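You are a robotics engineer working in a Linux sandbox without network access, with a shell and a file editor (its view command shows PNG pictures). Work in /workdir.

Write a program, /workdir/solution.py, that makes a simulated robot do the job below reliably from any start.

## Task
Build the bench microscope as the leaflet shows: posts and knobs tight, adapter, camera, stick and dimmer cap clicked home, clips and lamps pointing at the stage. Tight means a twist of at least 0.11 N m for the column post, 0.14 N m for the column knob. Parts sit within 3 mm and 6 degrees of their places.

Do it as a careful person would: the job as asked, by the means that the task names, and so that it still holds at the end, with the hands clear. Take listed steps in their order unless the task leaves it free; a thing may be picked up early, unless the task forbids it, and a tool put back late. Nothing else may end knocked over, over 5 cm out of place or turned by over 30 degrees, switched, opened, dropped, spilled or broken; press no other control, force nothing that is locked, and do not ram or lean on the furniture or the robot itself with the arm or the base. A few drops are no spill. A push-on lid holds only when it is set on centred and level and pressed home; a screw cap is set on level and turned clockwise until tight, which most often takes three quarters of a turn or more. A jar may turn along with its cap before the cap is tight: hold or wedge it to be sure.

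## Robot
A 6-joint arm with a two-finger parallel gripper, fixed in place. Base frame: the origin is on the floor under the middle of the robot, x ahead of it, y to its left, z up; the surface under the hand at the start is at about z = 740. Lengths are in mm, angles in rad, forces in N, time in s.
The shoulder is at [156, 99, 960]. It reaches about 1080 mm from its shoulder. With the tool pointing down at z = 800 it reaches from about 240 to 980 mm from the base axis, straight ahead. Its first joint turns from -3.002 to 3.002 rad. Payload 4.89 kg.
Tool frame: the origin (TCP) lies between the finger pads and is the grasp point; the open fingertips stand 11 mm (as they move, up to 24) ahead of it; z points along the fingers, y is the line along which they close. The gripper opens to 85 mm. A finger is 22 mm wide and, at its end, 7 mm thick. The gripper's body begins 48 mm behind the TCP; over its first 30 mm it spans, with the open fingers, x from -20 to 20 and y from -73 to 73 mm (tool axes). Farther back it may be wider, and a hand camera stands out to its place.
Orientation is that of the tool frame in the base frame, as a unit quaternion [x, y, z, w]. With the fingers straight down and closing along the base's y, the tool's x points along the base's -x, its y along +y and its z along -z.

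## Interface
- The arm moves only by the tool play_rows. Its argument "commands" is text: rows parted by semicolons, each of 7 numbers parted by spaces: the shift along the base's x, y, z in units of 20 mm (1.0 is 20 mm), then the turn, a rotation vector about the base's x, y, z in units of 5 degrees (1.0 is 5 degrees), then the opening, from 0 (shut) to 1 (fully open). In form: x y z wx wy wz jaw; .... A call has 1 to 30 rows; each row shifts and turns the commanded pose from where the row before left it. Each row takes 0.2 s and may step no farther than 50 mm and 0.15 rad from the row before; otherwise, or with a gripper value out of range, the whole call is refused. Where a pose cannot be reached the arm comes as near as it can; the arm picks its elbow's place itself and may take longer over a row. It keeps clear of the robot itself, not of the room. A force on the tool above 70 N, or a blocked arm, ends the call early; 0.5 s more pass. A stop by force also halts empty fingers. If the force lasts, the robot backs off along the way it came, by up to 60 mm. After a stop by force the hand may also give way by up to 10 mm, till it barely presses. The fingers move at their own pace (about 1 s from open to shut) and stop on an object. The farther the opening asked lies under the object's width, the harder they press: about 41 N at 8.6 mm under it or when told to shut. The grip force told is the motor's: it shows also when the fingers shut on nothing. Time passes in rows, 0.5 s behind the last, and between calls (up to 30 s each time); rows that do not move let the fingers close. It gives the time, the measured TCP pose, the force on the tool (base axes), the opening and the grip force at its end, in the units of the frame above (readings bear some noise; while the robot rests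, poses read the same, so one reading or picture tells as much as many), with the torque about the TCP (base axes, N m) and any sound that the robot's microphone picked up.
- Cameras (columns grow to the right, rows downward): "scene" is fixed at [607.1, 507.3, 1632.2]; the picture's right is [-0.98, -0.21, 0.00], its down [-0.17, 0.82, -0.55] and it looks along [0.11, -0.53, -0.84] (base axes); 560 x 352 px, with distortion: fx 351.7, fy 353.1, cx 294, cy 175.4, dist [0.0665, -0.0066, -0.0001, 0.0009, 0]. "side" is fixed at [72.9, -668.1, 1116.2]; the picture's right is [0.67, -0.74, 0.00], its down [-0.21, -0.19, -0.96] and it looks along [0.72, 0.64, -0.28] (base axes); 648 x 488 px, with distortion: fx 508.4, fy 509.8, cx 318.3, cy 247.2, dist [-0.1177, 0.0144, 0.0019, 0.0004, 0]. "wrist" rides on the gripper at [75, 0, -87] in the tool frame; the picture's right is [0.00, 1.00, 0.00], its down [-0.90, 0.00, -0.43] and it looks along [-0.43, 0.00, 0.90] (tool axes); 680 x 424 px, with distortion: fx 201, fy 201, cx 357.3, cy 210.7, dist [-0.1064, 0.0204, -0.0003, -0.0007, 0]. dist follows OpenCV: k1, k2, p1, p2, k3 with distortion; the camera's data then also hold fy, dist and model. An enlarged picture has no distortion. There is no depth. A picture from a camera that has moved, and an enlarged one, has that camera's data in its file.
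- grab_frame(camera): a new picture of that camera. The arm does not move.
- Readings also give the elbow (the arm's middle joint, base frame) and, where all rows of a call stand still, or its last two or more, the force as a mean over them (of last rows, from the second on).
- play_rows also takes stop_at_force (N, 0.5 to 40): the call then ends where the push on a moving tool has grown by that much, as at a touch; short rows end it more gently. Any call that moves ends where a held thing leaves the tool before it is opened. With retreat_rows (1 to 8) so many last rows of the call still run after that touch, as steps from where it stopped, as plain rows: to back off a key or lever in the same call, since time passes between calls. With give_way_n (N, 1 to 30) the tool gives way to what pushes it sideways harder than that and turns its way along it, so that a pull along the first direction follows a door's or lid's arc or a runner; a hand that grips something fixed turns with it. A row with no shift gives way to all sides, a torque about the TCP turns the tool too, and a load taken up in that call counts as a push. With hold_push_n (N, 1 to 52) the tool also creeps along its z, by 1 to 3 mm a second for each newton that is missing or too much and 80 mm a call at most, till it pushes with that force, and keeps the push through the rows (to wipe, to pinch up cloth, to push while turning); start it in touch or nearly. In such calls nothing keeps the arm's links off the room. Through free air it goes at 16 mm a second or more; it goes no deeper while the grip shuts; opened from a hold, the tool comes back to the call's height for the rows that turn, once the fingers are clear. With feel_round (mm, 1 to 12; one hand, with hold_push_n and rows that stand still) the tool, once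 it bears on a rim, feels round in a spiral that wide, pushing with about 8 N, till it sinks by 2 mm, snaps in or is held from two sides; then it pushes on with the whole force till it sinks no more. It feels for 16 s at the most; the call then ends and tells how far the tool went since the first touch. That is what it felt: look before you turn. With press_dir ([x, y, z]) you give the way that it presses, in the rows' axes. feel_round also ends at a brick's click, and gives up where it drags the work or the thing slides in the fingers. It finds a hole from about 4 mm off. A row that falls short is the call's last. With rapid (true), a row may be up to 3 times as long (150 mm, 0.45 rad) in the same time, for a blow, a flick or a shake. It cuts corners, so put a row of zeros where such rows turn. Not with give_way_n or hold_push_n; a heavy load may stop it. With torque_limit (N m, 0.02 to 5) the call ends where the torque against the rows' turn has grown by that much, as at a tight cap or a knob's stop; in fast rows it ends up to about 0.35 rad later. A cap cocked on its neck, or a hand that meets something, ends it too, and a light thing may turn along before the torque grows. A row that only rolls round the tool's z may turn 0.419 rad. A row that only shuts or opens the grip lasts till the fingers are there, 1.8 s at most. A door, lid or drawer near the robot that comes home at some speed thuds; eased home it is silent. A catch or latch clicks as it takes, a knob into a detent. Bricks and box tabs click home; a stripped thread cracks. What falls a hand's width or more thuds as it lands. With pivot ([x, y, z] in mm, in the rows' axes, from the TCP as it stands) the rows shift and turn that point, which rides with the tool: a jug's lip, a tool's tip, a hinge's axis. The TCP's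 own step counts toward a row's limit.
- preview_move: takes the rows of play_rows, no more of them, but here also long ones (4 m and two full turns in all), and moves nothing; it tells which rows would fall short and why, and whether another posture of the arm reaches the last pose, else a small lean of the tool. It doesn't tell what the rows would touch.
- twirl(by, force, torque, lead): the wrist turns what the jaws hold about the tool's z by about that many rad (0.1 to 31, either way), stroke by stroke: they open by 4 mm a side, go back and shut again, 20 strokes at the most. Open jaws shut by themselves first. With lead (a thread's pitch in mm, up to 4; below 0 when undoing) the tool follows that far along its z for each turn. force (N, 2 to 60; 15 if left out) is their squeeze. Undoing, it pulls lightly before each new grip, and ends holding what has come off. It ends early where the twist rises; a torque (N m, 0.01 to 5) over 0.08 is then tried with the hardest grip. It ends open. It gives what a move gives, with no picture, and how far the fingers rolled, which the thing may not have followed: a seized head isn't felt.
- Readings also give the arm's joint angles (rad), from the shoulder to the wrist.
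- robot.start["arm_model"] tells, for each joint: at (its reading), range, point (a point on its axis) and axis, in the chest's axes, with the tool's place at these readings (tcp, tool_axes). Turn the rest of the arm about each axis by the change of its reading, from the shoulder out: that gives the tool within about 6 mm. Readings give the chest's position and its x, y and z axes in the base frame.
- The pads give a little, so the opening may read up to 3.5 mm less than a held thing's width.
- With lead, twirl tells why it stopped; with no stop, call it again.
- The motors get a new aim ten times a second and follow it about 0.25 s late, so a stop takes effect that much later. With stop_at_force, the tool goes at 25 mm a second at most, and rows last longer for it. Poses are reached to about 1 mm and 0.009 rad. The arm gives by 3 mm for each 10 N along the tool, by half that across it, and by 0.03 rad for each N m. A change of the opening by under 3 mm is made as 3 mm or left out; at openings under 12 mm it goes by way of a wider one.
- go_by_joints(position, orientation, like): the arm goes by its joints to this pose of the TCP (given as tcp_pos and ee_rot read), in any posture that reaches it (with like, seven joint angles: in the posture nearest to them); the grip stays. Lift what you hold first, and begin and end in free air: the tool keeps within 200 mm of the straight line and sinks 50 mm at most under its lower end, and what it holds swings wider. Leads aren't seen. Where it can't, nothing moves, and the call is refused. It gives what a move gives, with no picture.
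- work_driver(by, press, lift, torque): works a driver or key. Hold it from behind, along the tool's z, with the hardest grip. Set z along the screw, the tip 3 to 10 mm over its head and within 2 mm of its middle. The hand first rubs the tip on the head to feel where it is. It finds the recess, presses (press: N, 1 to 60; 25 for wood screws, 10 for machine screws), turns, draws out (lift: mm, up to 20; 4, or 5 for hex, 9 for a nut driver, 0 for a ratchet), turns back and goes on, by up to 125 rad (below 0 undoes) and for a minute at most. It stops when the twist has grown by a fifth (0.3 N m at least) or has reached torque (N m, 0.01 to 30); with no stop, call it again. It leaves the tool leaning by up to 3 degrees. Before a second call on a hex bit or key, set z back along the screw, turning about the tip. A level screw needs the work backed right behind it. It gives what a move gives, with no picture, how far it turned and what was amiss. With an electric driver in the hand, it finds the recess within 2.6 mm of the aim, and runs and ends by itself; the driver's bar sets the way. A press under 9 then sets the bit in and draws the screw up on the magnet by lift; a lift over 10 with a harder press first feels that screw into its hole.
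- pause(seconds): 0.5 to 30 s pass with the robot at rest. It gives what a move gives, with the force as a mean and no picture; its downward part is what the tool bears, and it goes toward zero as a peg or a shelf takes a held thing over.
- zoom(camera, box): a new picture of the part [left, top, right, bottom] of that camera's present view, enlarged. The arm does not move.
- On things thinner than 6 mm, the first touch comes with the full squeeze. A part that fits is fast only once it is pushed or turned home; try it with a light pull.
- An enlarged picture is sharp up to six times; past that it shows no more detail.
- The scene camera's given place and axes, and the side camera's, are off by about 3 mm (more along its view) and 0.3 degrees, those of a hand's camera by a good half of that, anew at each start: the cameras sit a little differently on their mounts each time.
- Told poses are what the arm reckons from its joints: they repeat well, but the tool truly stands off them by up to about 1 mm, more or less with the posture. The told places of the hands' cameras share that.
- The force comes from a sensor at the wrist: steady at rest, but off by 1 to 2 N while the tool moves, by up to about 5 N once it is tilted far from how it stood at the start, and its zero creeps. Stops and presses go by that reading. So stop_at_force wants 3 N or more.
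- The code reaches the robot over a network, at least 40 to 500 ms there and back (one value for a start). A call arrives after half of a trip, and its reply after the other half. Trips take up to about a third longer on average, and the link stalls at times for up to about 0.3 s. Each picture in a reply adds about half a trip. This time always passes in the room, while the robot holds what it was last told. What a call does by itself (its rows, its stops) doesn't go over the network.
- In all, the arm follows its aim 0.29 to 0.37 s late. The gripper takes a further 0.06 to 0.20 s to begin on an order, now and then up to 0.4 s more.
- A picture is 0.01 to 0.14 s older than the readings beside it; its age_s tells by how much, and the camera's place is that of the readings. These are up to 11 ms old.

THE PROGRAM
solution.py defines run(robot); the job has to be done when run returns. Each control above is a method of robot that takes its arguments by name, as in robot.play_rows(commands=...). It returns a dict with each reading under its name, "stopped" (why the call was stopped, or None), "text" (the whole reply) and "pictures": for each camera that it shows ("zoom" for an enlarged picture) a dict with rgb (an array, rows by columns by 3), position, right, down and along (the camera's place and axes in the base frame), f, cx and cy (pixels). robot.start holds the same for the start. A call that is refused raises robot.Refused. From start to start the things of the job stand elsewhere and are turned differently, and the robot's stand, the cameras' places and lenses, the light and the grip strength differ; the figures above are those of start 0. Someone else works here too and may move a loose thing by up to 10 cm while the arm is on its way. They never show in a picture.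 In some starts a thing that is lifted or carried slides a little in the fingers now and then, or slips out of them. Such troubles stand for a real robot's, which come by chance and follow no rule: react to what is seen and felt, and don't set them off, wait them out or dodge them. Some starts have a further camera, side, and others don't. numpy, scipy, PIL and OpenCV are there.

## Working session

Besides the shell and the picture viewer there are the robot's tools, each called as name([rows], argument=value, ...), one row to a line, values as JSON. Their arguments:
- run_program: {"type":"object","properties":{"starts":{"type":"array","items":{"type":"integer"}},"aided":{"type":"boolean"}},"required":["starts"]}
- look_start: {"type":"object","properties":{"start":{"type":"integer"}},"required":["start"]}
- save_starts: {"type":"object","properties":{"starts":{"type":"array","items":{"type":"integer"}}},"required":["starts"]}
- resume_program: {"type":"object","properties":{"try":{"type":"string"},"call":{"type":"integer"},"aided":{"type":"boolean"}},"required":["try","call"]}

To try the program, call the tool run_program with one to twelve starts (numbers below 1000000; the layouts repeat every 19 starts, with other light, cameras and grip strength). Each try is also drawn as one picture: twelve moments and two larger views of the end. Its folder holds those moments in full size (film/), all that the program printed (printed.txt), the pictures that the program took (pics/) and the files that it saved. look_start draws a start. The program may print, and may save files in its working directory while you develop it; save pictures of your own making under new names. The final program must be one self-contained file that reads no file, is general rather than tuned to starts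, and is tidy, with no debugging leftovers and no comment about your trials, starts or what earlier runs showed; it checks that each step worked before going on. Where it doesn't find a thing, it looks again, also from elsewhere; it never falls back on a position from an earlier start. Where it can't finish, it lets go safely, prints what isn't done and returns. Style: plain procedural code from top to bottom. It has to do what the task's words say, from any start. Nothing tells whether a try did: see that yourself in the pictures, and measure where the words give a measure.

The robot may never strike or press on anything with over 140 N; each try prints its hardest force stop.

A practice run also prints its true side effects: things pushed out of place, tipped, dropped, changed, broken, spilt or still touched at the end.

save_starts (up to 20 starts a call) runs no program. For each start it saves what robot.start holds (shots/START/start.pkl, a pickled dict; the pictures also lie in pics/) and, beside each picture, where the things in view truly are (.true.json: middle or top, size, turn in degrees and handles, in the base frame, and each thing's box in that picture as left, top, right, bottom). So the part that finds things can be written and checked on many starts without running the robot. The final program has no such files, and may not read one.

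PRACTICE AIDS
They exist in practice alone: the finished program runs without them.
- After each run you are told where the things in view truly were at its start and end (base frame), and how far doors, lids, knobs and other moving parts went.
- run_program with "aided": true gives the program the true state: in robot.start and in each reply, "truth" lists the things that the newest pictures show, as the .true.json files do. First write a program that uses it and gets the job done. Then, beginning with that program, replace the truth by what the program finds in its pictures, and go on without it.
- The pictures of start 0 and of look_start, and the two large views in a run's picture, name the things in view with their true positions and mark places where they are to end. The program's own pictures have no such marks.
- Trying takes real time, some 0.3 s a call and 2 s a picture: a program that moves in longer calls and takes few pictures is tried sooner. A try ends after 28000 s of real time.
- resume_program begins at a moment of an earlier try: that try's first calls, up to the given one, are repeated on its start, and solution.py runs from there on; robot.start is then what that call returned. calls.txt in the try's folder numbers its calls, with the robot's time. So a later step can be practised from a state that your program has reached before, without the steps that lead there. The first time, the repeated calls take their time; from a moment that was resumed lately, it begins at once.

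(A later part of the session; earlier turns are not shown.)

```bash
cd /workdir/dev; cat 35_vision.py 36_search.py
```

```text
# ---------------------------------------------------------------- matching parts to pictures

SIDES = directions(140)
EDGE_SAMPLES, SKIN_SAMPLES = 40, 16
LOOSE = vec(10, 10, 10, 20, 20, 20)


def camera_pose(picture):
    u, _, vt = np.linalg.svd(np.stack([picture['right'], picture['down'], picture['along']], 1))
    return pose(picture['position'], u @ vt)


def view_of(job, picture):
    told = camera_pose(picture)
    return Record(told=told, pose=told @ job.mount_error, f=picture['f'], centre=vec(picture['cx'], picture['cy']),
                  image=cv2.GaussianBlur(picture['rgb'], (0, 0), 0.8), size=vec(*picture['rgb'].shape[1::-1]),
                  hand=Record(kind=Record(solids=gripper(round(job.width))[:7]), pose=job.tool), edges=None)


def project(view, points):
    """Pixel coordinates, and pixels per mm, of points in the base frame."""
    seen = apply(inverse(view.pose), points)
    scale = view.f / np.maximum(seen[..., 2], 5)
    return seen[..., :2] * scale[..., None] + view.centre, scale


def in_picture(view, pixels, border=0):
    return np.all((pixels > border) & (pixels < view.size - 2 - border), -1)


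def frames(view, points, radius):
    """Whether balls of a radius round the points reach into the picture."""
    pixels, scale = project(view, points)
    return in_picture(view, pixels, -radius * scale[..., None])


def colour_table(mat):
    """How well each of 32 x 32 x 32 colours fits each stuff, given the colour of the mat."""
    cube = np.stack(np.meshgrid(*[np.arange(4, 256, 8, dtype=np.float32)] * 3, indexing='ij'), -1).reshape(-1, 3)
    table = np.zeros((len(STUFFS), len(cube)), np.float32)
    for row, (tints, dim, bright) in zip(table, COLOURS.values()):
        for tint in tints:
            for light in np.geomspace(dim, bright, 16):
                expected = np.minimum(mat * tint * light, 252)
                tolerance = 0.025 + 0.1 * math.log(max(tint) / min(tint)) + 3 / (expected.mean() + 25)
                ratio = np.log((cube + 25) / (expected + 25).astype(np.float32))
                level = ratio.mean(1)
                misfit = np.sum((ratio - level[:, None]) ** 2, 1) / tolerance ** 2 + (level / 0.12) ** 2
                np.maximum(row, np.exp(-0.5 * misfit), out=row)
    table[STUFFS.index('any')] = 0.5
    return np.minimum(1.3 * table, 1)


def find_edges(view):
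    """Makes a view's half-size maps of colours and of the distances to sharp edges of each direction."""
    soft = np.log(view.image.astype(np.float32) + 25) * 1000
    dx, dy = cv2.Sobel(soft, cv2.CV_32F, 1, 0), cv2.Sobel(soft, cv2.CV_32F, 0, 1)
    edges = cv2.Canny(dx.astype(np.int16), dy.astype(np.int16), 110, 240, L2gradient=True)
    slope = np.sqrt(np.max(dx * dx + dy * dy, 2))
    edges[slope < 4.0 * cv2.medianBlur((slope / 4).clip(0, 255).astype(np.uint8), 11) + 80] = 0
    _, chain, stats, _ = cv2.connectedComponentsWithStats(edges)
    rows, cols = np.nonzero((edges > 0) & (stats[chain, cv2.CC_STAT_AREA] > 6))
    dx, dy = dx[rows, cols], dy[rows, cols]
    along = np.arctan2(dx, -dy)[np.arange(len(rows)), np.argmax(dx * dx + dy * dy, 1)] * 8 / math.pi
    small = (view.image[::2, ::2] >> 3).astype(np.uint16)
    view.colours = small[..., 0] << 10 | small[..., 1] << 5 | small[..., 2]
    view.edges = np.empty((8, *view.colours.shape), np.uint8)
    for k in range(8):
        blank = np.ones(view.colours.shape, np.uint8)
        alike = np.abs(wrapped(along - k, 8)) < 1
        blank[rows[alike] // 2, cols[alike] // 2] = 0
        view.edges[k] = np.minimum(4 * cv2.distanceTransform(blank, cv2.DIST_L2, 3), 255)


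def prepare(view, things, under=()):
    """Maps what things cover in a view, and the distance to edges that neither they nor what lies under them account for."""
    if view.edges is None:
        find_edges(view)
    view.covered, known = np.zeros((2, *view.colours.shape), np.uint8)
    for thing in [view.hand, *things, *under]:
        for body in thing.kind.solids:
            pixels = project(view, apply(thing.pose, body.corners))[0].clip(-9000, 9000)
            hull = cv2.convexHull(np.round(pixels / 2).astype(np.int32))
            cv2.polylines(known, [hull], True, 1, 4)
            if thing not in under:
                cv2.fillConvexPoly(view.covered, hull, 1)
    view.covered[[0, -1]] = view.covered[:, [0, -1]] = 1
    view.nearest = cv2.distanceTransform((view.edges.min(0) > 0) | view.covered | known, cv2.DIST_L2, 3)


def cells(view, cols, rows):
    """Flat indices of pixels in the half-size maps; what lies outside lands on their covered rim."""
    height, width = view.colours.shape
    return (rows / 2).clip(0, height - 1).astype(np.int32) * width + (cols / 2).clip(0, width - 1).astype(np.int32)


def sight(kind, side, stride):
    """Edge points, points a step along those edges and skin points, as seen from one side; and the skin's stuffs."""
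    if (side, stride) not in kind.sights:
        eye = kind.middle + 250 * SIDES[side]
        edges = spread(outline(kind, eye, EDGE_SAMPLES), EDGE_SAMPLES // stride)
        skin = spread(facing(kind, eye, SKIN_SAMPLES), SKIN_SAMPLES // stride)
        points = np.vstack([edges[:, :3], edges[:, :3] + edges[:, 3:6], skin[:, :3]])
        kind.sights[side, stride] = np.vstack([points.T, np.ones(len(points))]).astype(np.float32), skin[:, 6].astype(int)
    return kind.sights[side, stride]


def rate(job, kind, poses, views, slack, stride=1):
    """How well the part fits the prepared views at each pose, from 0 to 1; slack is the misfit allowed."""
    total, weights, count = np.zeros(len(poses)), np.full(len(poses), 0.4), EDGE_SAMPLES // stride
    middles = apply(poses, kind.middle)
    for view in views:
        inside = np.flatnonzero(frames(view, middles, 0.5 * kind.radius))
        lens = np.array([[view.f, 0, view.centre[0]], [0, view.f, view.centre[1]], [0, 0, 1]]) @ inverse(view.pose)[:3]
        for index in np.array_split(inside, len(inside) // 2000 + 1) if len(inside) else []:
            towards = np.einsum('ki,kij->kj', view.pose[:3, 3] - middles[index], poses[index, :3, :3])
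            sides, which = np.unique(np.argmax(towards @ SIDES.T, 1), return_inverse=True)
            points, stuffs = (np.array(column)[which] for column in zip(*[sight(kind, side, stride) for side in sides]))
            cols, rows, depth = np.swapaxes((lens @ poses[index]).astype(np.float32) @ points, 0, 1)
            cols, rows = cols / np.maximum(depth, 5), rows / np.maximum(depth, 5)
            way = np.arctan2(rows[:, count:2 * count] - rows[:, :count], cols[:, count:2 * count] - cols[:, :count])
            edge, skin = cells(view, cols[:, :count], rows[:, :count]), cells(view, cols[:, 2 * count:], rows[:, 2 * count:])
            distance = view.edges.take(((way * (8 / math.pi) + 8.5).astype(np.int32) & 7) * view.colours.size + edge)
            misfit = distance / (2 * float(slack * view.f) / np.maximum(depth[:, :1], 5) + 2)
            free_edge, free_skin = view.covered.take(edge) == 0, view.covered.take(skin) == 0
            edge_fit = np.where(free_edge, np.exp(-0.5 * misfit ** 2), 0.3).mean(1)
            skin_fit = np.where(free_skin, job.colours[stuffs, view.colours.take(skin)], 0.6).mean(1)
            total[index] += free_edge.mean(1) * edge_fit * (0.25 + 0.75 * skin_fit)
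            weights[index] += free_edge.mean(1)
    return total / weights


def climb(job, kind, poses, views, steps, freedom=np.ones(6), axes=np.eye(3)):
    """Improves each pose by random trials of shrinking size; returns the poses, best first, and their ratings."""
    for step in steps:
        moves = job.random.normal(size=(len(poses), 36, 6)) * freedom * step * job.random.uniform(0.3, 1, (36, 1))
        moves[:, 0] = 0
        turns = Rotation.from_rotvec(moves[..., 3:].reshape(-1, 3) @ axes.T * (1.5 / kind.radius)).as_matrix()
        trials = nudged(poses[:, None], moves[..., :3] @ axes.T, turns.reshape(len(poses), 36, 3, 3), kind.middle)
        ratings = rate(job, kind, trials.reshape(-1, 4, 4), views, step).reshape(len(poses), 36)
        poses, ratings = trials[np.arange(len(poses)), ratings.argmax(1)], ratings.max(1)
    order = np.argsort(-ratings)
    return poses[order], ratings[order]


def nudged(poses, shift, rotation, about):
    """The poses shifted, and turned about a point of the part."""
    turned = rotation @ poses[..., :3, :3]
    return pose(apply(poses, about) + shift - turned @ about, turned)


def nearest_edges(view, pixels, normals, reach):
    """Offsets, along the normals, to the best edges within reach (pixels), and how clear those are."""
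    step = max(0.5, reach / 10)
    offsets = np.arange(-math.ceil(reach / step) - 2, math.ceil(reach / step) + 3) * step
    lines = pixels[:, None] + offsets[:, None] * normals[:, None]
    profile = sum(cv2.remap(view.image, (lines + side * normals[:, None, ::-1] * (1, -1)).astype(np.float32), None,
                            cv2.INTER_LINEAR).astype(np.float32) for side in (-1.5, 0, 1.5)) / 3
    slope = np.linalg.norm(profile[:, 2:] - profile[:, :-2], axis=2) / (profile.mean((1, 2))[:, None] + 30)
    before, here, after = slope[:, :-2], slope[:, 1:-1], slope[:, 2:]
    clear = np.where((here >= before) & (here > after), here ** 2 / (here ** 2 + (0.1 * step) ** 2), 0)
    best = np.arange(len(pixels)), np.argmax(clear * np.exp(-(offsets[2:-2] / reach) ** 2), 1)
    between = 0.5 * (before - after)[best] / np.minimum((before - 2 * here + after)[best], -1e-9)
    return offsets[2:-2][best[1]] + step * between.clip(-1, 1), clear[best]


def in_sight(view, points, others):
    """Which points show in the view, with neither the hand nor other things before them."""
    shows = in_picture(view, project(view, points)[0], 4)
    for other in [view.hand, *others]:
        back = inverse(other.pose)
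        shows[shows] = ~hidden(other.kind.solids, apply(back, points[shows]), apply(back, view.pose[:3, 3]),
                               0.8 if other is view.hand else -0.4)
    return shows


def refine(job, kind, start, views, others, reaches=(3, 2, 1.2, 0.8, 0.6), doubt=LOOSE, axes=np.eye(3), calibrate=False):
    """Fits the part's edges to those in the views, by least squares.

    doubt tells how far (mm, degrees) the pose may differ from the start along the axes. Each view may
    shift a little, as the arm's readings do. With calibrate the camera's seat on the hand is fitted too.
    """
    views = [view for view in views if frames(view, apply(start, kind.middle), 0.7 * kind.radius)]
    place, state = start, np.zeros(12 + 3 * len(views))
    prior = np.diag(np.r_[doubt[:3], np.radians(doubt[3:]), vec(4, 4, 6, 0.01, 0.01, 0.01) * (1 if calibrate else 1e-4),
                          np.full(3 * len(views), 0.35)] ** -2)
    prior[:3, :3], prior[3:6, 3:6] = axes @ prior[:3, :3] @ axes.T, axes @ prior[3:6, 3:6] @ axes.T
    others = [other for other in others if may_hide(other, kind, start, views)]
    for number, reach in enumerate(reaches):
        if number % 2 == 0:
            samples = [outline(kind, apply(inverse(place), view.pose[:3, 3]), 130) for view in views]
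            shown = [in_sight(view, apply(place, rows[:, :3]), others) for view, rows in zip(views, samples)]
        rows = []
        for k, view in enumerate(views):
            if shown[k].sum() > 5:
                slopes, misses, clear, sigma = edge_equations(view, kind, place, samples[k][shown[k]], reach,
                                                              state[6:12], state[12 + 3 * k:15 + 3 * k])
                block_row = np.zeros((len(misses), len(state)))
                block_row[:, :12], block_row[:, 12 + 3 * k:15 + 3 * k] = slopes, -slopes[:, :3]
                rows.append((block_row, misses, clear, sigma))
        if not rows:
            return Record(kind=kind, pose=start, edges=0.0, colour=0.0, quality=0.0, shown=0.0)
        slopes, misses, clear, sigma = (np.concatenate(column) for column in zip(*rows))
        change = np.zeros(len(state))
        for _ in range(4):
            weight = 0.15 * clear / sigma ** 2 / (1 + ((misses - slopes @ change) / (0.3 * reach + sigma)) ** 2) ** 2
            change = np.linalg.solve(slopes.T @ (slopes * weight[:, None]) + prior, slopes.T @ (weight * misses) - prior @ state)
        state += change
        place = nudged(place, change[:3], Rotation.from_rotvec(change[3:6]).as_matrix(), kind.middle)
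    edges = np.mean(clear * np.exp(-0.5 * ((misses - slopes @ change) / (1.3 * sigma)) ** 2))
    colour = colour_fit(job, kind, place, views, others)
    return Record(kind=kind, pose=place, edges=edges, colour=colour, quality=edges * (0.25 + 0.75 * colour),
                  shown=sum(s.mean() for s in shown if len(s)),
                  mount_change=pose(state[6:9], Rotation.from_rotvec(state[9:12]).as_matrix()))


def edge_equations(view, kind, place, samples, reach, mount_change, shift):
    """For edge samples: how their images move with part and camera, and how far off the edges are (mm)."""
    camera = shifted(view.pose @ pose(mount_change[:3], Rotation.from_rotvec(mount_change[3:]).as_matrix()), shift)
    points = apply(place, samples[:, :3])
    seen = apply(inverse(camera), points)
    way = samples[:, 3:6] @ place[:3, :3].T @ camera[:3, :3]
    flat, scale = seen[:, :2] / seen[:, 2:], view.f / seen[:, 2]
    normals = unit(way[:, :2] - flat * way[:, 2:])[:, ::-1] * (1, -1)
    offsets, clear = nearest_edges(view, flat * view.f + view.centre, normals, max(2, reach * scale.mean()))
    across = np.column_stack([normals, -np.sum(normals * flat, 1)])
    outward = across @ camera[:3, :3].T
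    slopes = np.hstack([outward, np.cross(points - apply(place, kind.middle), outward), -across, -np.cross(seen, across)])
    return slopes, offsets / scale, clear, 0.15 + 0.4 / scale


def may_hide(other, kind, place, views):
    """Whether another thing lies near enough to a line of sight on the part to hide some of it."""
    target, between = apply(place, kind.middle), apply(other.pose, other.kind.middle)
    ways = unit(np.reshape([view.pose[:3, 3] for view in views], (-1, 3)) - target)
    nearest = target + np.maximum(ways @ (between - target), 0)[:, None] * ways
    return np.any(np.linalg.norm(nearest - between, axis=1) < kind.radius + other.kind.radius)


def colour_fit(job, kind, place, views, others):
    fits = [np.zeros(1)]
    for view in views:
        skin = facing(kind, apply(inverse(place), view.pose[:3, 3]), 40)
        skin = skin[in_sight(view, apply(place, skin[:, :3]), others) & (skin[:, 6] != STUFFS.index('any'))]
        cols, rows = np.round(project(view, apply(place, skin[:, :3]))[0]).astype(int).T
        fits.append(job.colours[skin[:, 6].astype(int), (view.image[rows, cols] >> 3) @ np.array([1024, 32, 1])])
    return np.concatenate(fits).mean()


# ---------------------------------------------------------------- searching for parts

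def ground(job, points):
    """The height of table, mat or base plate under each point."""
    height = np.full(points.shape[:-1], float(job.table))
    for slab in job.slabs:
        local = (points[..., :2] - slab.pose[:2, 3]) @ slab.pose[:2, :2]
        height[np.all(np.abs(local) < slab.kind.corners[:, :2].max(0), -1)] = slab.pose[2, 3]
    return height


def middle_of(thing):
    return apply(thing.pose, thing.kind.middle)


def grid(middle, half_x, half_y, spacing):
    xs, ys = np.meshgrid(np.arange(-half_x, half_x + 0.1, spacing), np.arange(-half_y, half_y + 0.1, spacing), indexing='ij')
    return np.stack([xs.ravel(), ys.ravel(), np.zeros(xs.size)], 1) + middle


def resting(kind, down, step=15):
    """The rotations of a part that lies with the given direction down."""
    period = kind.period if abs(down[2]) > 0.999 else 360
    return turn(Z, np.arange(0, max(period, 1), step)) @ rotation_onto(down, -Z)


def promise(job, key, points, views):
    """How well the prepared views agree that a solid is at each point: its colour there, and an edge nearby."""
    total, count = np.zeros(len(points)), np.full(len(points), 0.5)
    left, reach = np.arange(len(points)), np.median(np.ptp(key.corners, axis=0)) / 2 + 2
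    for view in views:
        pixels, scale = project(view, points[left])
        index = cells(view, *pixels.T)
        free = view.covered.ravel()[index] == 0
        edged = view.nearest.ravel()[index] < reach * scale / 2
        total[left] += free * edged * job.colours[STUFFS.index(key.stuff), view.colours.ravel()[index]]
        count[left] += free
        left = left[count[left] - 2 * total[left] < 2.5]
    return total / count


def distinct(kind, poses, apart, limit):
    """The first poses that differ from one another by some mm."""
    marks = kind.middle + kind.radius * np.array([Z, -Z, X] if kind.period == 360 else [Z, -Z])
    marks, kept = apply(poses, marks), []
    left = np.arange(len(poses))
    while len(left) and len(kept) < limit:
        kept.append(left[0])
        left = left[np.linalg.norm(marks[left] - marks[left[0]], axis=2).max(1) > apart]
    return poses[kept]


def first_guesses(job, kind, patch, views, effort):
    """Poses at which a part would rest within a patch (middle, half sizes) and roughly match the views."""
    spacing = np.clip(kind.radius / 12, 2.5, 6)
    keys, guesses = grid(*patch, spacing), []
    levels = ground(job, keys)
    for down, perch in [(-Z, perch) for perch in kind.perches] + [(down, 0) for down in kind.rests[1:]]:
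        rotations = resting(kind, down)
        keys[:, 2] = levels + perch + np.max((kind.corners - kind.key.middle) @ down)
        fit = promise(job, kind.key, keys, views)
        seeds = np.argsort(-fit)[:min(np.sum(fit > 0.5 - 0.05 * effort), 20000 * effort // len(rotations))]
        poses = pose(keys[seeds, None] - rotations @ kind.key.middle, rotations).reshape(-1, 4, 4)
        for stride, kept in ((4, 2000 * effort), (1, 600 * effort)):
            poses = poses[np.argsort(-rate(job, kind, poses, views, 1.2 * spacing, stride))[:kept]]
        poses = distinct(kind, poses, 0.4 * kind.radius, 4 + 4 * effort)
        if len(poses):
            guesses.extend(climb(job, kind, poses, views, (spacing, 2), vec(1, 1, 0.3, 0.1, 0.1, 1))[0])
    return guesses


def look_alikes(kind, place):
    """The poses that are easily mistaken for this one."""
    turns = [turn(X, 180)] + [turn(Z, 90), turn(Y, 180)] * (kind.period > 0) + [turn(Z, 180)] * (kind.period == 360)
    return np.array([place @ pose(about - rotation @ about, rotation)
                     for rotation in turns for about in (kind.key.middle, kind.middle)])


def search(job, kind, patch, views, others, hints=(), effort=1):
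    """The best fit of a kind of part within a patch of the bench, or None."""
    under = job.slabs[:1] + [other for other in others if not other.kind.grips and kind.key.stuff not in ('cream', 'metal', 'grey')]
    for view in views:
        prepare(view, [other for other in others if other not in under], under)
    fits = [refine(job, kind, hint, views, others) for hint in hints]
    guesses = [] if any(belief(job, fit, others) > 0.55 for fit in fits) else first_guesses(job, kind, patch, views, effort)
    if guesses:
        poses, ratings = climb(job, kind, np.array(guesses), views, (2.5, 2))
        poses, ratings = climb(job, kind, poses[:12 + 4 * effort], views, (2, 1.5, 1))
        fits += [refine(job, kind, place, views, others) for place in distinct(kind, poses[ratings > 0.7 * ratings[0]], 4, 6)]
    if job.step and kind is job.step.kind and np.all(np.abs(goal_of(job, job.step)[:2, 3] - patch[0][:2]) < patch[1:]):
        poses = goal_poses(job, job.step).poses
        fits.append(refine(job, kind, poses[np.argmax(rate(job, kind, poses, views, 2))], views, others))
    best = max(fits, key=lambda fit: belief(job, fit, others), default=None)
    if best is None or belief(job, best, others) == 0:
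        return None
    poses, ratings = climb(job, kind, look_alikes(kind, best.pose), views, (1.5, 1))
    close = ratings > 0.75 * rate(job, kind, best.pose[None], views, 1)
    fits = [best] + [refine(job, kind, place, views, others) for place in poses[close][:4]]
    best = max(fits, key=lambda fit: belief(job, fit, others))
    best.belief = belief(job, best, others)
    return best


def belief(job, fit, others):
    """A fit's quality, lessened if little of it was seen, if it does not rest on anything or if it has misled before."""
    if any(step.kind is fit.kind and (step is job.step or step.done and step.part not in others) and engaged(job, step, fit.pose)
           for step in job.steps):
        return fit.quality * min(fit.shown / 0.5, 1)
    corners = apply(fit.pose, fit.kind.corners)
    height = np.min(corners[:, 2] - ground(job, corners))
    if fit.shown < 0.7 or height < -9 or any(overlap(fit, other) for other in others):
        return 0
    footing = max(math.exp(-0.5 * ((height - perch) / 2.5) ** 2) for perch in fit.kind.perches)
    misled = sum(old.kind is fit.kind and np.linalg.norm(middle_of(old) - middle_of(fit)) < 10 for old in job.mirages)
    return fit.quality * (0.65 + 0.35 * footing) * fit.shown / (fit.shown + 0.25) * 0.7 ** misled


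def overlap(a, b):
    if np.linalg.norm(middle_of(a) - middle_of(b)) > a.kind.radius + b.kind.radius:
        return False
    depth = depth_outside(b.kind.solids, apply(inverse(b.pose) @ a.pose, a.kind.skin[::5, :3]))
    return np.mean(depth < 0.5) > 0.3
```

```bash
cd /workdir/dev; cat 20_solids.py 30_parts.py tail.py
```

```text
# ---------------------------------------------------------------- solids

def solid(stuff, corners):
    """A convex body of one colour."""
    hull = ConvexHull(corners)
    planes = hull.equations[np.unique(hull.equations.round(5), axis=0, return_index=True)[1]]
    return Record(stuff=stuff, hull=hull, planes=planes, corners=corners[hull.vertices], **bounds(corners))


def bounds(corners):
    middle = (corners.min(0) + corners.max(0)) / 2
    return dict(middle=middle, radius=np.linalg.norm(corners - middle, axis=1).max())


def lathe(stuff, profile, at=(0, 0, 0), lean=np.eye(3), sides=36):
    """A body of revolution; the profile lists (diameter, height)."""
    a = np.arange(sides) * 2 * math.pi / sides
    rings = [np.stack([d / 2 * np.cos(a), d / 2 * np.sin(a), np.full(sides, z)], 1) for d, z in profile]
    return solid(stuff, np.vstack(rings) @ lean.T + at)


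def rod(stuff, diameter, low, high, at=(0, 0, 0)):
    return lathe(stuff, [(diameter, low), (diameter, high)], at)


def disc(stuff, diameter, at, lean=np.eye(3)):
    """A hole or mark on a face, seen as a flat patch."""
    return lathe(stuff, [(diameter, -0.12), (diameter, 0.12)], at, lean)


def block(stuff, xs, ys, zs, rounding=0.0):
    """A box, its upright edges rounded."""
    arc = np.radians(np.linspace(0, 90, 5))
    plan = [(x + sx * rounding * (math.cos(t) - 1), y + sy * rounding * (math.sin(t) - 1))
            for x, sx in zip(sorted(xs), (-1, 1)) for y, sy in zip(sorted(ys), (-1, 1)) for t in arc]
    return solid(stuff, np.unique([(x, y, z) for x, y in plan for z in zs], axis=0).astype(float))


def depth_outside(solids, points):
    """For each point roughly its distance from the solids, negative inside."""
    depth = np.full(points.shape[:-1], np.inf)
    for s in solids:
        depth = np.minimum(depth, (points @ s.planes[:, :3].T + s.planes[:, 3]).max(-1))
    return depth


def hidden(solids, points, eye, margin=-0.05):
    """Which points the solids, grown by the margin, hide from the eye."""
    result = np.zeros(len(points), bool)
    rays = eye - points
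    way = unit(rays)
    for s in solids:
        to_middle = s.middle - points
        near = np.sum(to_middle ** 2, 1) - np.sum(to_middle * way, 1) ** 2 < (s.radius + abs(margin)) ** 2
        near &= ~result
        if near.any():
            gap = points[near] @ s.planes[:, :3].T + s.planes[:, 3] - margin
            speed = rays[near] @ s.planes[:, :3].T
            t = -gap / np.where(np.abs(speed) < 1e-9, 1e-9, speed)
            enter = np.where(speed <= -1e-9, t, 0).max(1)
            leave = np.where(speed > -1e-9, t, 1).min(1)
            result[near] = np.maximum(enter, 0) < np.minimum(leave, 1)
    return result


def edge_samples(body, spacing, random):
    """Rows of: a point on an edge, the edge's direction and the normals of its two faces."""
    hull = body.hull
    face, k = np.nonzero(hull.neighbors > np.arange(len(hull.neighbors))[:, None])
    left, right = hull.equations[face, :3], hull.equations[hull.neighbors[face, k], :3]
    a, b = hull.points[hull.simplices[face, (k + 1) % 3]], hull.points[hull.simplices[face, (k + 2) % 3]]
    counts = (np.linalg.norm(b - a, axis=1) / spacing + random.random(len(a))).astype(int)
    counts[np.sum(left * right, 1) > 0.99999] = 0
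    t = np.concatenate([(np.arange(n) + 0.5) / max(n, 1) for n in counts])[:, None]
    rows = np.repeat(np.hstack([a, b - a, left, right]), counts, 0)
    return np.hstack([rows[:, :3] + t * rows[:, 3:6], unit(rows[:, 3:6]), rows[:, 6:]])


def skin_samples(body, spacing, random):
    """Rows of: a point on the surface, its normal and the index of its colour."""
    triangles = body.hull.points[body.hull.simplices]
    areas = np.linalg.norm(np.cross(triangles[:, 1] - triangles[:, 0], triangles[:, 2] - triangles[:, 0]), axis=1) / 2
    faces = random.choice(len(areas), int(areas.sum() / spacing ** 2) + 2, p=areas / areas.sum())
    points = np.einsum('nk,nkc->nc', random.dirichlet(np.ones(3), len(faces)), triangles[faces])
    return np.column_stack([points, body.hull.equations[faces, :3], np.full(len(faces), STUFFS.index(body.stuff))])


def shape(solids):
    """Samples the edges and the skin of a set of solids."""
    corners = np.vstack([s.corners for s in solids])
    spacing = math.sqrt(bounds(corners)['radius']) / 6
    random = np.random.default_rng(0)
    edges, skin = [], []
    for body in solids:
        others = [s for s in solids if s is not body]
        alike = [s for s in others if s.stuff == body.stuff]
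        rows = edge_samples(body, spacing, random)
        point, left, right = rows[:, :3], rows[:, 6:9], rows[:, 9:]
        seam = np.minimum(depth_outside(alike, point + 0.3 * left - 0.15 * right),
                          depth_outside(alike, point + 0.3 * right - 0.15 * left)) < 0
        edges.append(rows[(depth_outside(others, point) > -0.05) & ~seam])
        rows = skin_samples(body, 2.2 * spacing, random)
        skin.append(rows[depth_outside(others, rows[:, :3]) > 0.01])
    edges, skin = np.vstack(edges), np.vstack(skin)
    return Record(solids=solids, edges=edges, skin=skin, crease=np.sum(edges[:, 6:9] * edges[:, 9:], 1) < 0.5,
                  points=np.vstack([edges[:, :3], skin[:, :3]]), corners=corners[ConvexHull(corners).vertices],
                  **bounds(corners))


def spread(index, count):
    return index[np.linspace(0, len(index) - 1, count).astype(int)] if len(index) else index


def outline(kind, eye, limit):
    """The edge samples that show from the eye, which is given in the part's frame."""
    rays = eye - kind.edges[:, :3]
    left, right = np.sum(rays * kind.edges[:, 6:9], 1) > 0, np.sum(rays * kind.edges[:, 9:], 1) > 0
    return unhidden(kind, kind.edges[(left != right) | (kind.crease & left)], eye, limit)


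def facing(kind, eye, limit):
    """The skin samples that show from the eye."""
    return unhidden(kind, kind.skin[np.sum(unit(eye - kind.skin[:, :3]) * kind.skin[:, 3:6], 1) > 0.4], eye, limit)


def unhidden(kind, samples, eye, limit):
    samples = spread(samples, min(len(samples), 2 * limit))
    samples = samples[~hidden(kind.solids, samples[:, :3], eye)]
    return spread(samples, min(len(samples), limit))


# ---------------------------------------------------------------- the parts

# Colours as multiples of the mat's colour: a pixel may be any of a stuff's tints, lit within its range.
COLOURS = {
    'mat': ([(1, 1, 1)], 0.5, 1.3),
    'table': ([(1.18, 1, 0.83)], 0.7, 1.7),
    'black': ([(1.03, 1, 1.06), (1.1, 1, 0.94)], 0.05, 0.78),
    'metal': ([(1.08, 1, 1.03), (1.14, 1, 0.9), (1, 1, 1)], 0.5, 2.6),
    'grey': ([(1.04, 1, 1.045)], 0.55, 1.55),
    'cream': ([(1.1, 1, 0.94)], 0.7, 2.1),
    'orange': ([(1.82, 1, 0.49)], 0.5, 1.5),
    'red': ([(3.9, 1, 0.88), (3, 1, 0.88)], 0.17, 0.8),
    'green': ([(0.52, 1, 0.64)], 0.55, 1.7),
    'gold': ([(1.27, 1, 0.4), (1.45, 1, 0.5)], 0.5, 1.9),
    'blue': ([(0.53, 1, 1.93)], 0.28, 1.2),
    'sky': ([(0.63, 1, 1.48)], 0.7, 1.55),
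    'screen': ([(0.8, 1, 1.28), (1.03, 1, 1.04)], 0.2, 0.6),
    'any': ([], 0, 0),
}
STUFFS = list(COLOURS)

TABLE_GUESS, BASE_OVER_MAT, BASE_OVER_TABLE = 740, 18, 26
STAGE, SHAFT = vec(-18, 0, 0), vec(-71.4, -62.1, 0)
STUDS = [vec(68, side * 30, 0) for side in (-1, 1)]
CLIP_HOLES = [vec(-18, side * 52, 0) for side in (-1, 1)]
LAMP_HOLES = [vec(30, side * 74, 0) for side in (-1, 1)]
ARM_RING, ARM_SLOT = vec(-86, 0, 0), vec(-24.6, 59.1, 20)


def barrel(diameter, low, high):
    """Where a round part can be pinched, from any side."""
    return Record(width=diameter, axes=turn(Z, np.arange(0, 360, 15)) @ Y,
                  touch=np.outer(np.arange(low + 0.5, high), Z))


def flats(axis, width, corner, *sides):
    """Where a part can be pinched along one axis: on a line or a rectangle halfway between its faces."""
    touch = np.array([corner], float)
    for side in map(np.array, sides):
        count = math.ceil(np.linalg.norm(side) / len(sides))
        touch = (touch[:, None] + np.outer((np.arange(count) + 0.5) / count, side)).reshape(-1, 3)
    return Record(width=width, axes=np.array([axis, -axis]), touch=touch)


def kind_of(solids, key, period=360, grips=(), weight=None, rests=(), count=1, perch=0, reversible=False):
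    """A kind of thing, upright along its z.

    key is the index of its most telling solid and period the turn about z after which it looks
    the same (0 if it is round). weight is its centre of mass; rests are the directions, besides
    its -z, that may point down when it lies about. perch is the height of a stand that it may be on.
    """
    kind = shape(solids)
    kind.key, kind.period, kind.grips = solids[key], period, grips
    kind.weight = kind.middle if weight is None else vec(*weight)
    kind.rests = unit(np.array([-Z, *rests], float))
    kind.count, kind.perches, kind.reversible = count, sorted({0, perch}), reversible
    kind.sights, kind.pinches = {}, {}
    return kind


def base_plate():
    solids = [block('cream', (-94, 94), (-89, 89), (-12, 0)), lathe('metal', [(6, 0), (6, 9), (4, 10)], SHAFT)]
    solids += [lathe('metal', [(6, 0), (6, 10.5), (3, 12)], at) for at in STUDS]
    solids += [disc('black', 6.5, at) for at in CLIP_HOLES] + [disc('black', 12.5, at) for at in LAMP_HOLES]
    for end, way in ((-64, 1), (28.2, -1)):
        solids.append(block('black', (end, end + 3.5 * way), (-34.1, 34.1), (0, 2)))
        solids += [block('black', (end, end + 22 * way), (30.7 * side, 34.1 * side), (0, 2)) for side in (-1, 1)]
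    return kind_of(solids, 0, perch=14)


def lens_arm():
    solids = [block('cream', (-62.5, -16), (-16, 16), (0, 20)), block('cream', (-17, 17), (-46, 46), (0, 20)),
              rod('cream', 58, 0, 20, ARM_RING), block('cream', (-32, -16), (15, 75.7), (0, 20)),
              block('black', (-31.6, -17.6), (43.1, 75.1), (20, 34)),
              block('any', (-29, -20.2), (45.7, 72.5), (33.9, 34.1)), disc('any', 44.6, ARM_RING + 20 * Z)]
    solids += [disc('any', 16.8, (0, side * 30, 20)) for side in (-1, 1)]
    return kind_of(solids, 0, 360, [flats(Y, 32, (-58, 0, 0), 24 * X, 20 * Z), flats(X, 34, (0, -46, 0), 28 * Y, 20 * Z)],
                   (-29, 9, 10))


def side_lamp():
    lean = turn(Y, 110)
    solids = [lathe('black', [(10, -11.5), (16, -7.5), (16, 17)], 62 * Z, lean), rod('metal', 8, 28, 62),
              lathe('metal', [(18, 11), (18, 27.4), (8, 29.5)]), lathe('metal', [(10, 0), (12, 2), (12, 11)]),
              disc('any', 13, 62 * Z + 17 * lean[:, 2], lean)]
    grips = [flats(Y, 16, 62 * Z - 7.5 * lean[:, 2], 24 * lean[:, 2]), barrel(18, 11, 27), barrel(8, 31, 52)]
    return kind_of(solids, 0, 360, grips, (1, 0, 34), [Y, -Y], count=2, perch=3)


def stage_clip():
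    solids = [lathe('black', [(13, 19.2), (13, 30), (11, 31)]), block('metal', (-4, 35.5), (-4, 4), (18.4, 19.2)),
              rod('metal', 10, 10, 18.4), lathe('metal', [(4, 0), (6, 1), (6, 10)])]
    rests = [(0.07, 1, 0), (0.07, -1, 0), (0.48, 0, -0.88), (0.37, 0, 0.93), Z, (-1, 0, -0.18),
             (0.06, 0.9, 0.4), (0.06, -0.9, 0.4), (0.2, 0.9, -0.35), (0.2, -0.9, -0.35)]
    grips = [barrel(13, 19.2, 30), barrel(10, 10, 18), barrel(6, 1, 10),
             flats(Z, 31, (-2, -2, 15.5), 4 * X, 4 * Y), flats(Z, 0.8, (8, -4, 18.8), 27 * X, 8 * Y)]
    return kind_of(solids, 0, 360, grips, (3, 0, 19), rests, count=2, perch=4)


def small_monitor():
    solids = [block('cream', (-5.7, 6), (-40, 40), (21.3, 77.3), 1), block('screen', (-6, -5), (-39, 39), (22.3, 76.8)),
              block('any', (-4, 4), (-13, 13), (0, 21.3))]
    solids += [disc('metal', 4.5, (-6, y, 27.8), turn(Y, 90)) for y in (-17, -5.7, 5.7, 17)]
    return kind_of(solids, 1, 360, [flats(X, 12, (0, -40, 21.3), 80 * Y, 56 * Z)], (0, 0, 48), [X, -X])


def rack(width, length, bore, holes):
    return kind_of([block('grey', (-width / 2, width / 2), (-length / 2, length / 2), (0, 14))]
                   + [disc('black', bore, (0, y, 14)) for y in holes], 0)


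def catalogue():
    kinds = {
        'mat': kind_of([block('mat', (-155, 155), (-350, 350), (-0.5, 0), 12)], 0, 180),
        'base': base_plate(),
        'lens arm': lens_arm(),
        'stage plate': kind_of([block('sky', (-42, 42), (-30, 30), (0, 7.4), 3)], 0, 180,
                               [flats(Y, 60, (-39, 0, 0), 78 * X, 7.4 * Z)], perch=8, reversible=True),
        'camera': kind_of([block('red', (-25, 25), (-25, 25), (8.2, 35.2), 3.5), rod('any', 34, 0, 8.2),
                           block('any', (-4.85, 4.85), (-8.6, 8.6), (35.2, 41.7))], 0, 180,
                          [flats(Y, 50, (-21, 0, 8.2), 42 * X, 27 * Z), flats(X, 50, (0, -21, 8.2), 42 * Y, 27 * Z)],
                          rests=[X, Y, (0.3, 0, 0.95), (0, 0.37, 0.93), (0.75, 0, -0.66), (0, 0.75, -0.66),
                                 (0.35, 0, -0.94), (0, 0.35, -0.94)]),
        'monitor': small_monitor(),
        'ring light': kind_of([rod('black', 58, 20, 32), rod('black', 44, 0, 20), rod('gold', 58.2, 23.7, 28.7),
                               disc('black', 33, 32 * Z), disc('black', 33, 0 * Z)], 0, 0,
                              [barrel(58, 20, 32), barrel(44, 0, 20)], (0, 0, 20), [Z, X, (0.94, 0, -0.33), (0.22, 0, -0.98)]),
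        'zoom lens': kind_of([lathe('black', [(42, 46.4), (42, 74.3), (39, 75.8)]), lathe('black', [(28, 0), (32, 2), (32, 46.4)]),
                              lathe('black', [(23, 75.8), (23, 83), (20.4, 84.3)]), disc('any', 16, 84.3 * Z)], 0, 0,
                             [barrel(42, 47, 74), barrel(32, 2, 46)], (0, 0, 45), [(0.99, 0, -0.12), Z]),
        'spacer tube': kind_of([rod('black', 26, 0, 74), disc('any', 17, 74 * Z), disc('any', 17, 0 * Z)], 0, 0,
                               [barrel(26, 0, 74)], rests=[X], count=2, reversible=True),
        'adapter': kind_of([rod('gold', 34.2, 0, 15), lathe('gold', [(23, 15), (23, 20.8), (20, 22.3)]),
                            disc('any', 16, 22.3 * Z), disc('gold', 23.6, 0 * Z)], 0, 0,
                           [barrel(34, 0, 15), barrel(23, 15, 21)], rests=[X, Z]),
        'dimmer cap': kind_of([lathe('orange', [(22, 0), (22, 15.3), (20, 16.3)]), disc('any', 6.6, 0 * Z)], 0, 0,
                              [barrel(22, 0, 15)], rests=[X, Z]),
        'column knob': kind_of([lathe('blue', [(28, 12), (28, 22.2), (25, 23.7)]), rod('blue', 20, 0, 12),
                                disc('any', 7, 0 * Z)], 0, 0, [barrel(28, 12, 22), barrel(20, 0, 12)], (0, 0, 14),
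                               [X, Z, (0.95, 0, -0.31)], count=2),
        'stick': kind_of([block('green', (-4, 4), (-8.5, 8.5), (10, 36), 2.5), block('metal', (-2.25, 2.25), (-6, 6), (0, 10))],
                         0, 180, [flats(X, 8, (0, -6, 15), 12 * Y, 21 * Z), flats(Y, 17, (-2, 0, 15), 4 * X, 21 * Z)],
                         rests=[X, Y]),
        'lamp rack': rack(30, 100, 12.5, (-30, 30)),
        'clip rack': rack(30, 80, 6.5, (-20, 25)),
        'side lamp': side_lamp(),
        'column post': kind_of([lathe('metal', [(16, 0), (16, 91.5), (13, 93)]), lathe('metal', [(6, 93), (6, 103.5), (3, 105)])],
                               0, 0, [barrel(16, 0, 91)], (0, 0, 47), [X], count=2),
        'stage clip': stage_clip(),
        'peg': kind_of([rod('grey', 16, 0, 10)], 0, 0, count=2),
        'stand': kind_of([block('grey', (-32, 32), (-22, 22), (0, 8))], 0, 180),
    }
    for name, kind in kinds.items():
        kind.name = name
    return kinds


@functools.lru_cache(64)
def gripper(width):
    """The hand at an opening, in the tool's frame: pads, fingers, links, body and camera."""
    inner, tip = width / 2, fingertip(width)
    solids = []
    for side in (-1, 1):
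        pad = [(x, side * y, z) for x, z in ((11, tip - 37.5), (11, tip - 3), (8, tip)) for y in (inner, inner + 7.3)]
        back = [(8, side * y, z) for y, z in ((inner + 7, tip - 38), (inner + 14, tip - 38), (inner + 14, tip - 11),
                                              (inner + 10, tip - 6.5), (inner + 7, tip - 6.5))]
        link = [(x, side * y, z) for x, y, z in ((14, inner + 1, tip - 42), (12, inner + 15, tip - 37), (9, inner + 32, tip - 49),
                                                 (17, 55 + 0.22 * width, -70), (19.5, 45, -92), (19.5, 7, -75))]
        solids += [solid('black', np.array(part + [(-x, y, z) for x, y, z in part])) for part in (pad, back, link)]
    palm = [(sx * x, sy * y, z) for x, y, z in ((12, 18, -47), (19, 38, -72), (20, 42, -100)) for sx in (-1, 1) for sy in (-1, 1)]
    return solids + [solid('black', np.array(palm, float)), lathe('black', [(80, -96), (90, -200)], sides=8),
                     block('black', (-56, -30), (-16, 16), (-124, -83)), block('black', (37, 96), (-16, 16), (-127, -83))]


def fingertip(width):
    """How far the fingertips stand ahead of the tool's origin."""
    return math.sqrt(57.5 ** 2 - (width / 2 - 5.7) ** 2) - 33




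# ======== development harness ========
import os, pickle, time, traceback, resource, glob
_T0 = time.time()
_LOG = open('log.txt', 'w'); _S = Record(t=0, job=None, n=0, pics=0)
_print = print
def L(*a): _print('%4.0f c%d p%d' % (_S.t, _S.n, _S.pics), *a, file=_LOG, flush=True)
class _Abort(BaseException): pass
class _Skip(BaseException): pass
_LIM = dict(zip(('real', 'mishaps'), map(float, open('/workdir/dev/limits.txt').read().split())))
def print(*a):
    L('PRINT', *a); _print(*a); _S.mishaps = getattr(_S, 'mishaps', 0) + ('trying again' in str(a))
    if _S.mishaps > _LIM['mishaps']: _S.mishaps = 0; raise _Skip()
def rel(T):
    b = getattr(_S.job, 'base', None); p = T[:3, 3] - (b.pose[:3, 3] if b else 0)
    return '(%.1f %.1f %.1f t%.0f y%.0f)' % (*p, angle_between(T[:3, 2], Z), heading(T[:3, 0]))
class _Proxy:
    def __init__(s, robot): s.robot = robot; s.start = robot.start; s.Refused = robot.Refused; s.f = open('replies.pkl', 'wb'); pickle.dump({k: v for k, v in robot.start.items()}, s.f)
    def __getattr__(s, name):
        def call(**kw):
            if _S.n > 1 and time.time() - _S.t0 > _LIM['real']: raise _Abort('out of real time')
            if _S.n == 1: _S.t0 = time.time()
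            r = getattr(s.robot, name)(**kw); _S.t = r.get('t', _S.t); _S.n += 1; _S.pics += name == 'zoom'
            c = dict(r); c['pictures'] = {k: {a: b for a, b in v.items() if a != 'rgb'} for k, v in r.get('pictures', {}).items()}
            pickle.dump((name, kw, c), s.f); s.f.flush()
            if name != 'zoom' and (r['stopped'] or name == 'twirl' or 'hold_push_n' in kw or r.get('heard')):
                L('   ', name, {k: v for k, v in kw.items() if k not in ('commands', 'press_dir')}, (np.array(r['tcp_pos']) - _S.job.base.pose[:3, 3]).round(1) if hasattr(_S.job, 'base') else r['tcp_pos'], 'F', r['ft_force'], 'w', r['gripper_width'], (r['stopped'] or '')[:90].replace('the force on the tool changed by as much as was asked', 'TOUCH')[:60], [r[k] for k in ('heard', 'fingers rolled', 'the tool went since the first touch') if k in r])
            return r
        return call
def _wrap(name, before=None, after=None):
    f = globals()[name]
    def g(*a, **k):
        x = before(*a, **k) if before else None; t = time.process_time()
        r = f(*a, **k)
        if after: after(r, x, time.process_time() - t, *a, **k)
        return r
    globals()[name] = g
def _save(job):
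    _S.k = getattr(_S, 'k', 0) + 1
    pickle.dump(dict(things=[(t.kind.name, t.pose, getattr(t, 'belief', 0)) for t in job.things], slabs=[t.pose for t in job.slabs], mount=job.mount_error, floor=job.floor.astype(np.float16), pics=_S.pics, views=len(job.views)), open('stock%d.pkl' % _S.k, 'wb'))
_fits = []
_wrap('begin', after=lambda r, *a: setattr(_S, 'job', r))
_wrap('refine', after=lambda r, *a, **k: _fits.append(r) or _fits.__delitem__(slice(0, -8)))
_wrap('find_base', after=lambda r, x, c, job: L('base', r.pose[:3, 3].round(1), '%.2f' % r.belief))
_wrap('calibrate', after=lambda r, x, c, job, *a: L('cal', ['%.2f' % f.edges for f in _fits[-4:]], job.base.pose[:3, 3].round(1), job.mount_error[:3, 3].round(1)))
_wrap('take_stock', after=lambda r, x, c, job, *a: (_save(job), L('STOCK cpu %.0f' % c, ' '.join('%s:%.2f' % (t.kind.name.split()[-1], t.belief) for t in job.things[1:]), 'MISSING', [n for n, k in list(job.kinds.items())[2:] if sum(t.kind is k for t in job.things) < k.count])))
def _state(job, step):
    k = job.steps.index(step)
    pickle.dump(dict(k=k, call=_S.n, things=[(t.kind.name, t.pose, getattr(t, 'belief', 0)) for t in job.things], slabs=[t.pose for t in job.slabs], mount=job.mount_error, floor=job.floor.astype(np.float16), colours=job.colours.astype(np.float16),
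                     parts=[job.things.index(s.part) if s.done else None for s in job.steps]), open('state%02d.pkl' % k, 'wb'))
    L('== STEP', k, step.kind.name, 'cpu %.0f real %.0f mem %d' % (time.process_time(), time.time() - _T0, resource.getrusage(0).ru_maxrss / 1024))
_complete = complete
def complete(job, step):
    _state(job, step); _S.mishaps = 0
    try: return _complete(job, step)
    except _Skip: L('SKIPPED'); let_go(job); return False
_wrap('inspect', before=lambda job, t, *a: t.pose, after=lambda r, x, c, job, t, *a: L('inspect' if t.kind is job.step.kind else 'support', r, '%.2f' % t.belief, rel(t.pose), 'moved %.1f' % np.linalg.norm(middle_of(t) - apply(x, t.kind.middle)), 'misfit %.1f %.1f %.1f %.1f' % misfit(job, job.step, t.pose) if misfit(job, job.step, t.pose)[0] < 15 and t.kind is job.step.kind else ''))
_wrap('plan_move', after=lambda r, x, c, *a, **k: L('plan %.1fs' % c, r and 'cost %.1f w%d lean %d open %d/%d tilt %.0f/%.0f at %s to %s' % (r.cost, r.hold.grip.width, r.hold.lean, r.opening, r.release, angle_between((r.place @ r.grasp)[:3, 2], -Z), angle_between((r.target @ r.grasp)[:3, 2], -Z), r.grasp[:3, 3].round(1), rel(r.target))))
_wrap('pick', after=lambda r, x, c, job, t, plan: L('picked w %.1f last look q%.2f s%.2f' % (job.width, _fits[-1].quality, _fits[-1].shown), (_fits[-1].pose - plan.place)[:3, 3].round(1), 'err', (t.grip - inverse(plan.grasp))[:3, 3].round(1)))
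_wrap('check_grip', before=lambda job: job.held.grip, after=lambda r, x, c, job: L('grip', 'SLIP' if r else 'ok', 'w %.1f' % job.width, ' '.join('%.2f' % f.quality for f in _fits[-5:]), (apply(job.held.grip, job.held.kind.middle) - apply(x, job.held.kind.middle)).round(1), np.degrees(Rotation.from_matrix(job.held.grip[:3, :3] @ x[:3, :3].T).as_rotvec()).round(1)))
_wrap('sighted', after=lambda r, x, c, job, step, target: L('sighted e%.2f s%.2f' % (_fits[-1].edges, _fits[-1].shown), (r - target)[:3, 3].round(1)))
_wrap('sink', after=lambda r, x, c, job, step, tool: L('sink', r, 'off', (job.tool - tool)[:3, 3].round(1), 'F', job.force))
_wrap('press_home', after=lambda r, x, c, job, step, t: L('pressed', step.fast))
_run = run
def _resume(robot):
    d, k, last = open('/workdir/dev/resume.txt').read().split(); d = '/workdir/runs/' + d
    s = pickle.load(open('%s/state%02d.pkl' % (d, int(k)), 'rb')); now = robot.start
    robot.start = pickle.load(open(d + '/replies.pkl', 'rb')); robot.f.seek(0); robot.f.truncate(); pickle.dump(robot.start, robot.f); job = begin(robot); robot.start = now
    job.things = [Record(kind=job.kinds[n], pose=T, belief=b) for n, T, b in s['things']]; job.base = job.things[0]
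    job.slabs = [Record(kind=job.kinds['mat'], pose=s['slabs'][0]), job.base]; job.mount_error = s['mount']; job.floor = s['floor'].astype(np.float32); job.colours = s['colours'].astype(np.float32)
    job.table = job.base.pose[2, 3] - BASE_OVER_TABLE; job.map_middle = job.base.pose[:2, 3]; job.views = [0]
    for step, p in zip(job.steps, s['parts']):
        if p is not None: step.part, step.done, step.fast = job.things[p], True, True
    note(job, robot.pause(seconds=0.5)); job.aim = job.tool; job.jaw = min(job.width, 85); _save(job)
    for step in job.steps[int(k):int(last) + 1]:
        if not complete(job, step): L('FAILED'); break
    let_go(job); print([step.kind.name for step in job.steps if not step.done])
def run(robot):
    try: (_resume if robot.start.get('t', 0) > 1 else _run)(_Proxy(robot))
    except _Abort as x: L('ABORT', x); _print('test cut short:', x)
    except Exception: L(traceback.format_exc()); _print(traceback.format_exc()[-600:])
    L('END cpu %.0f' % time.process_time())
```

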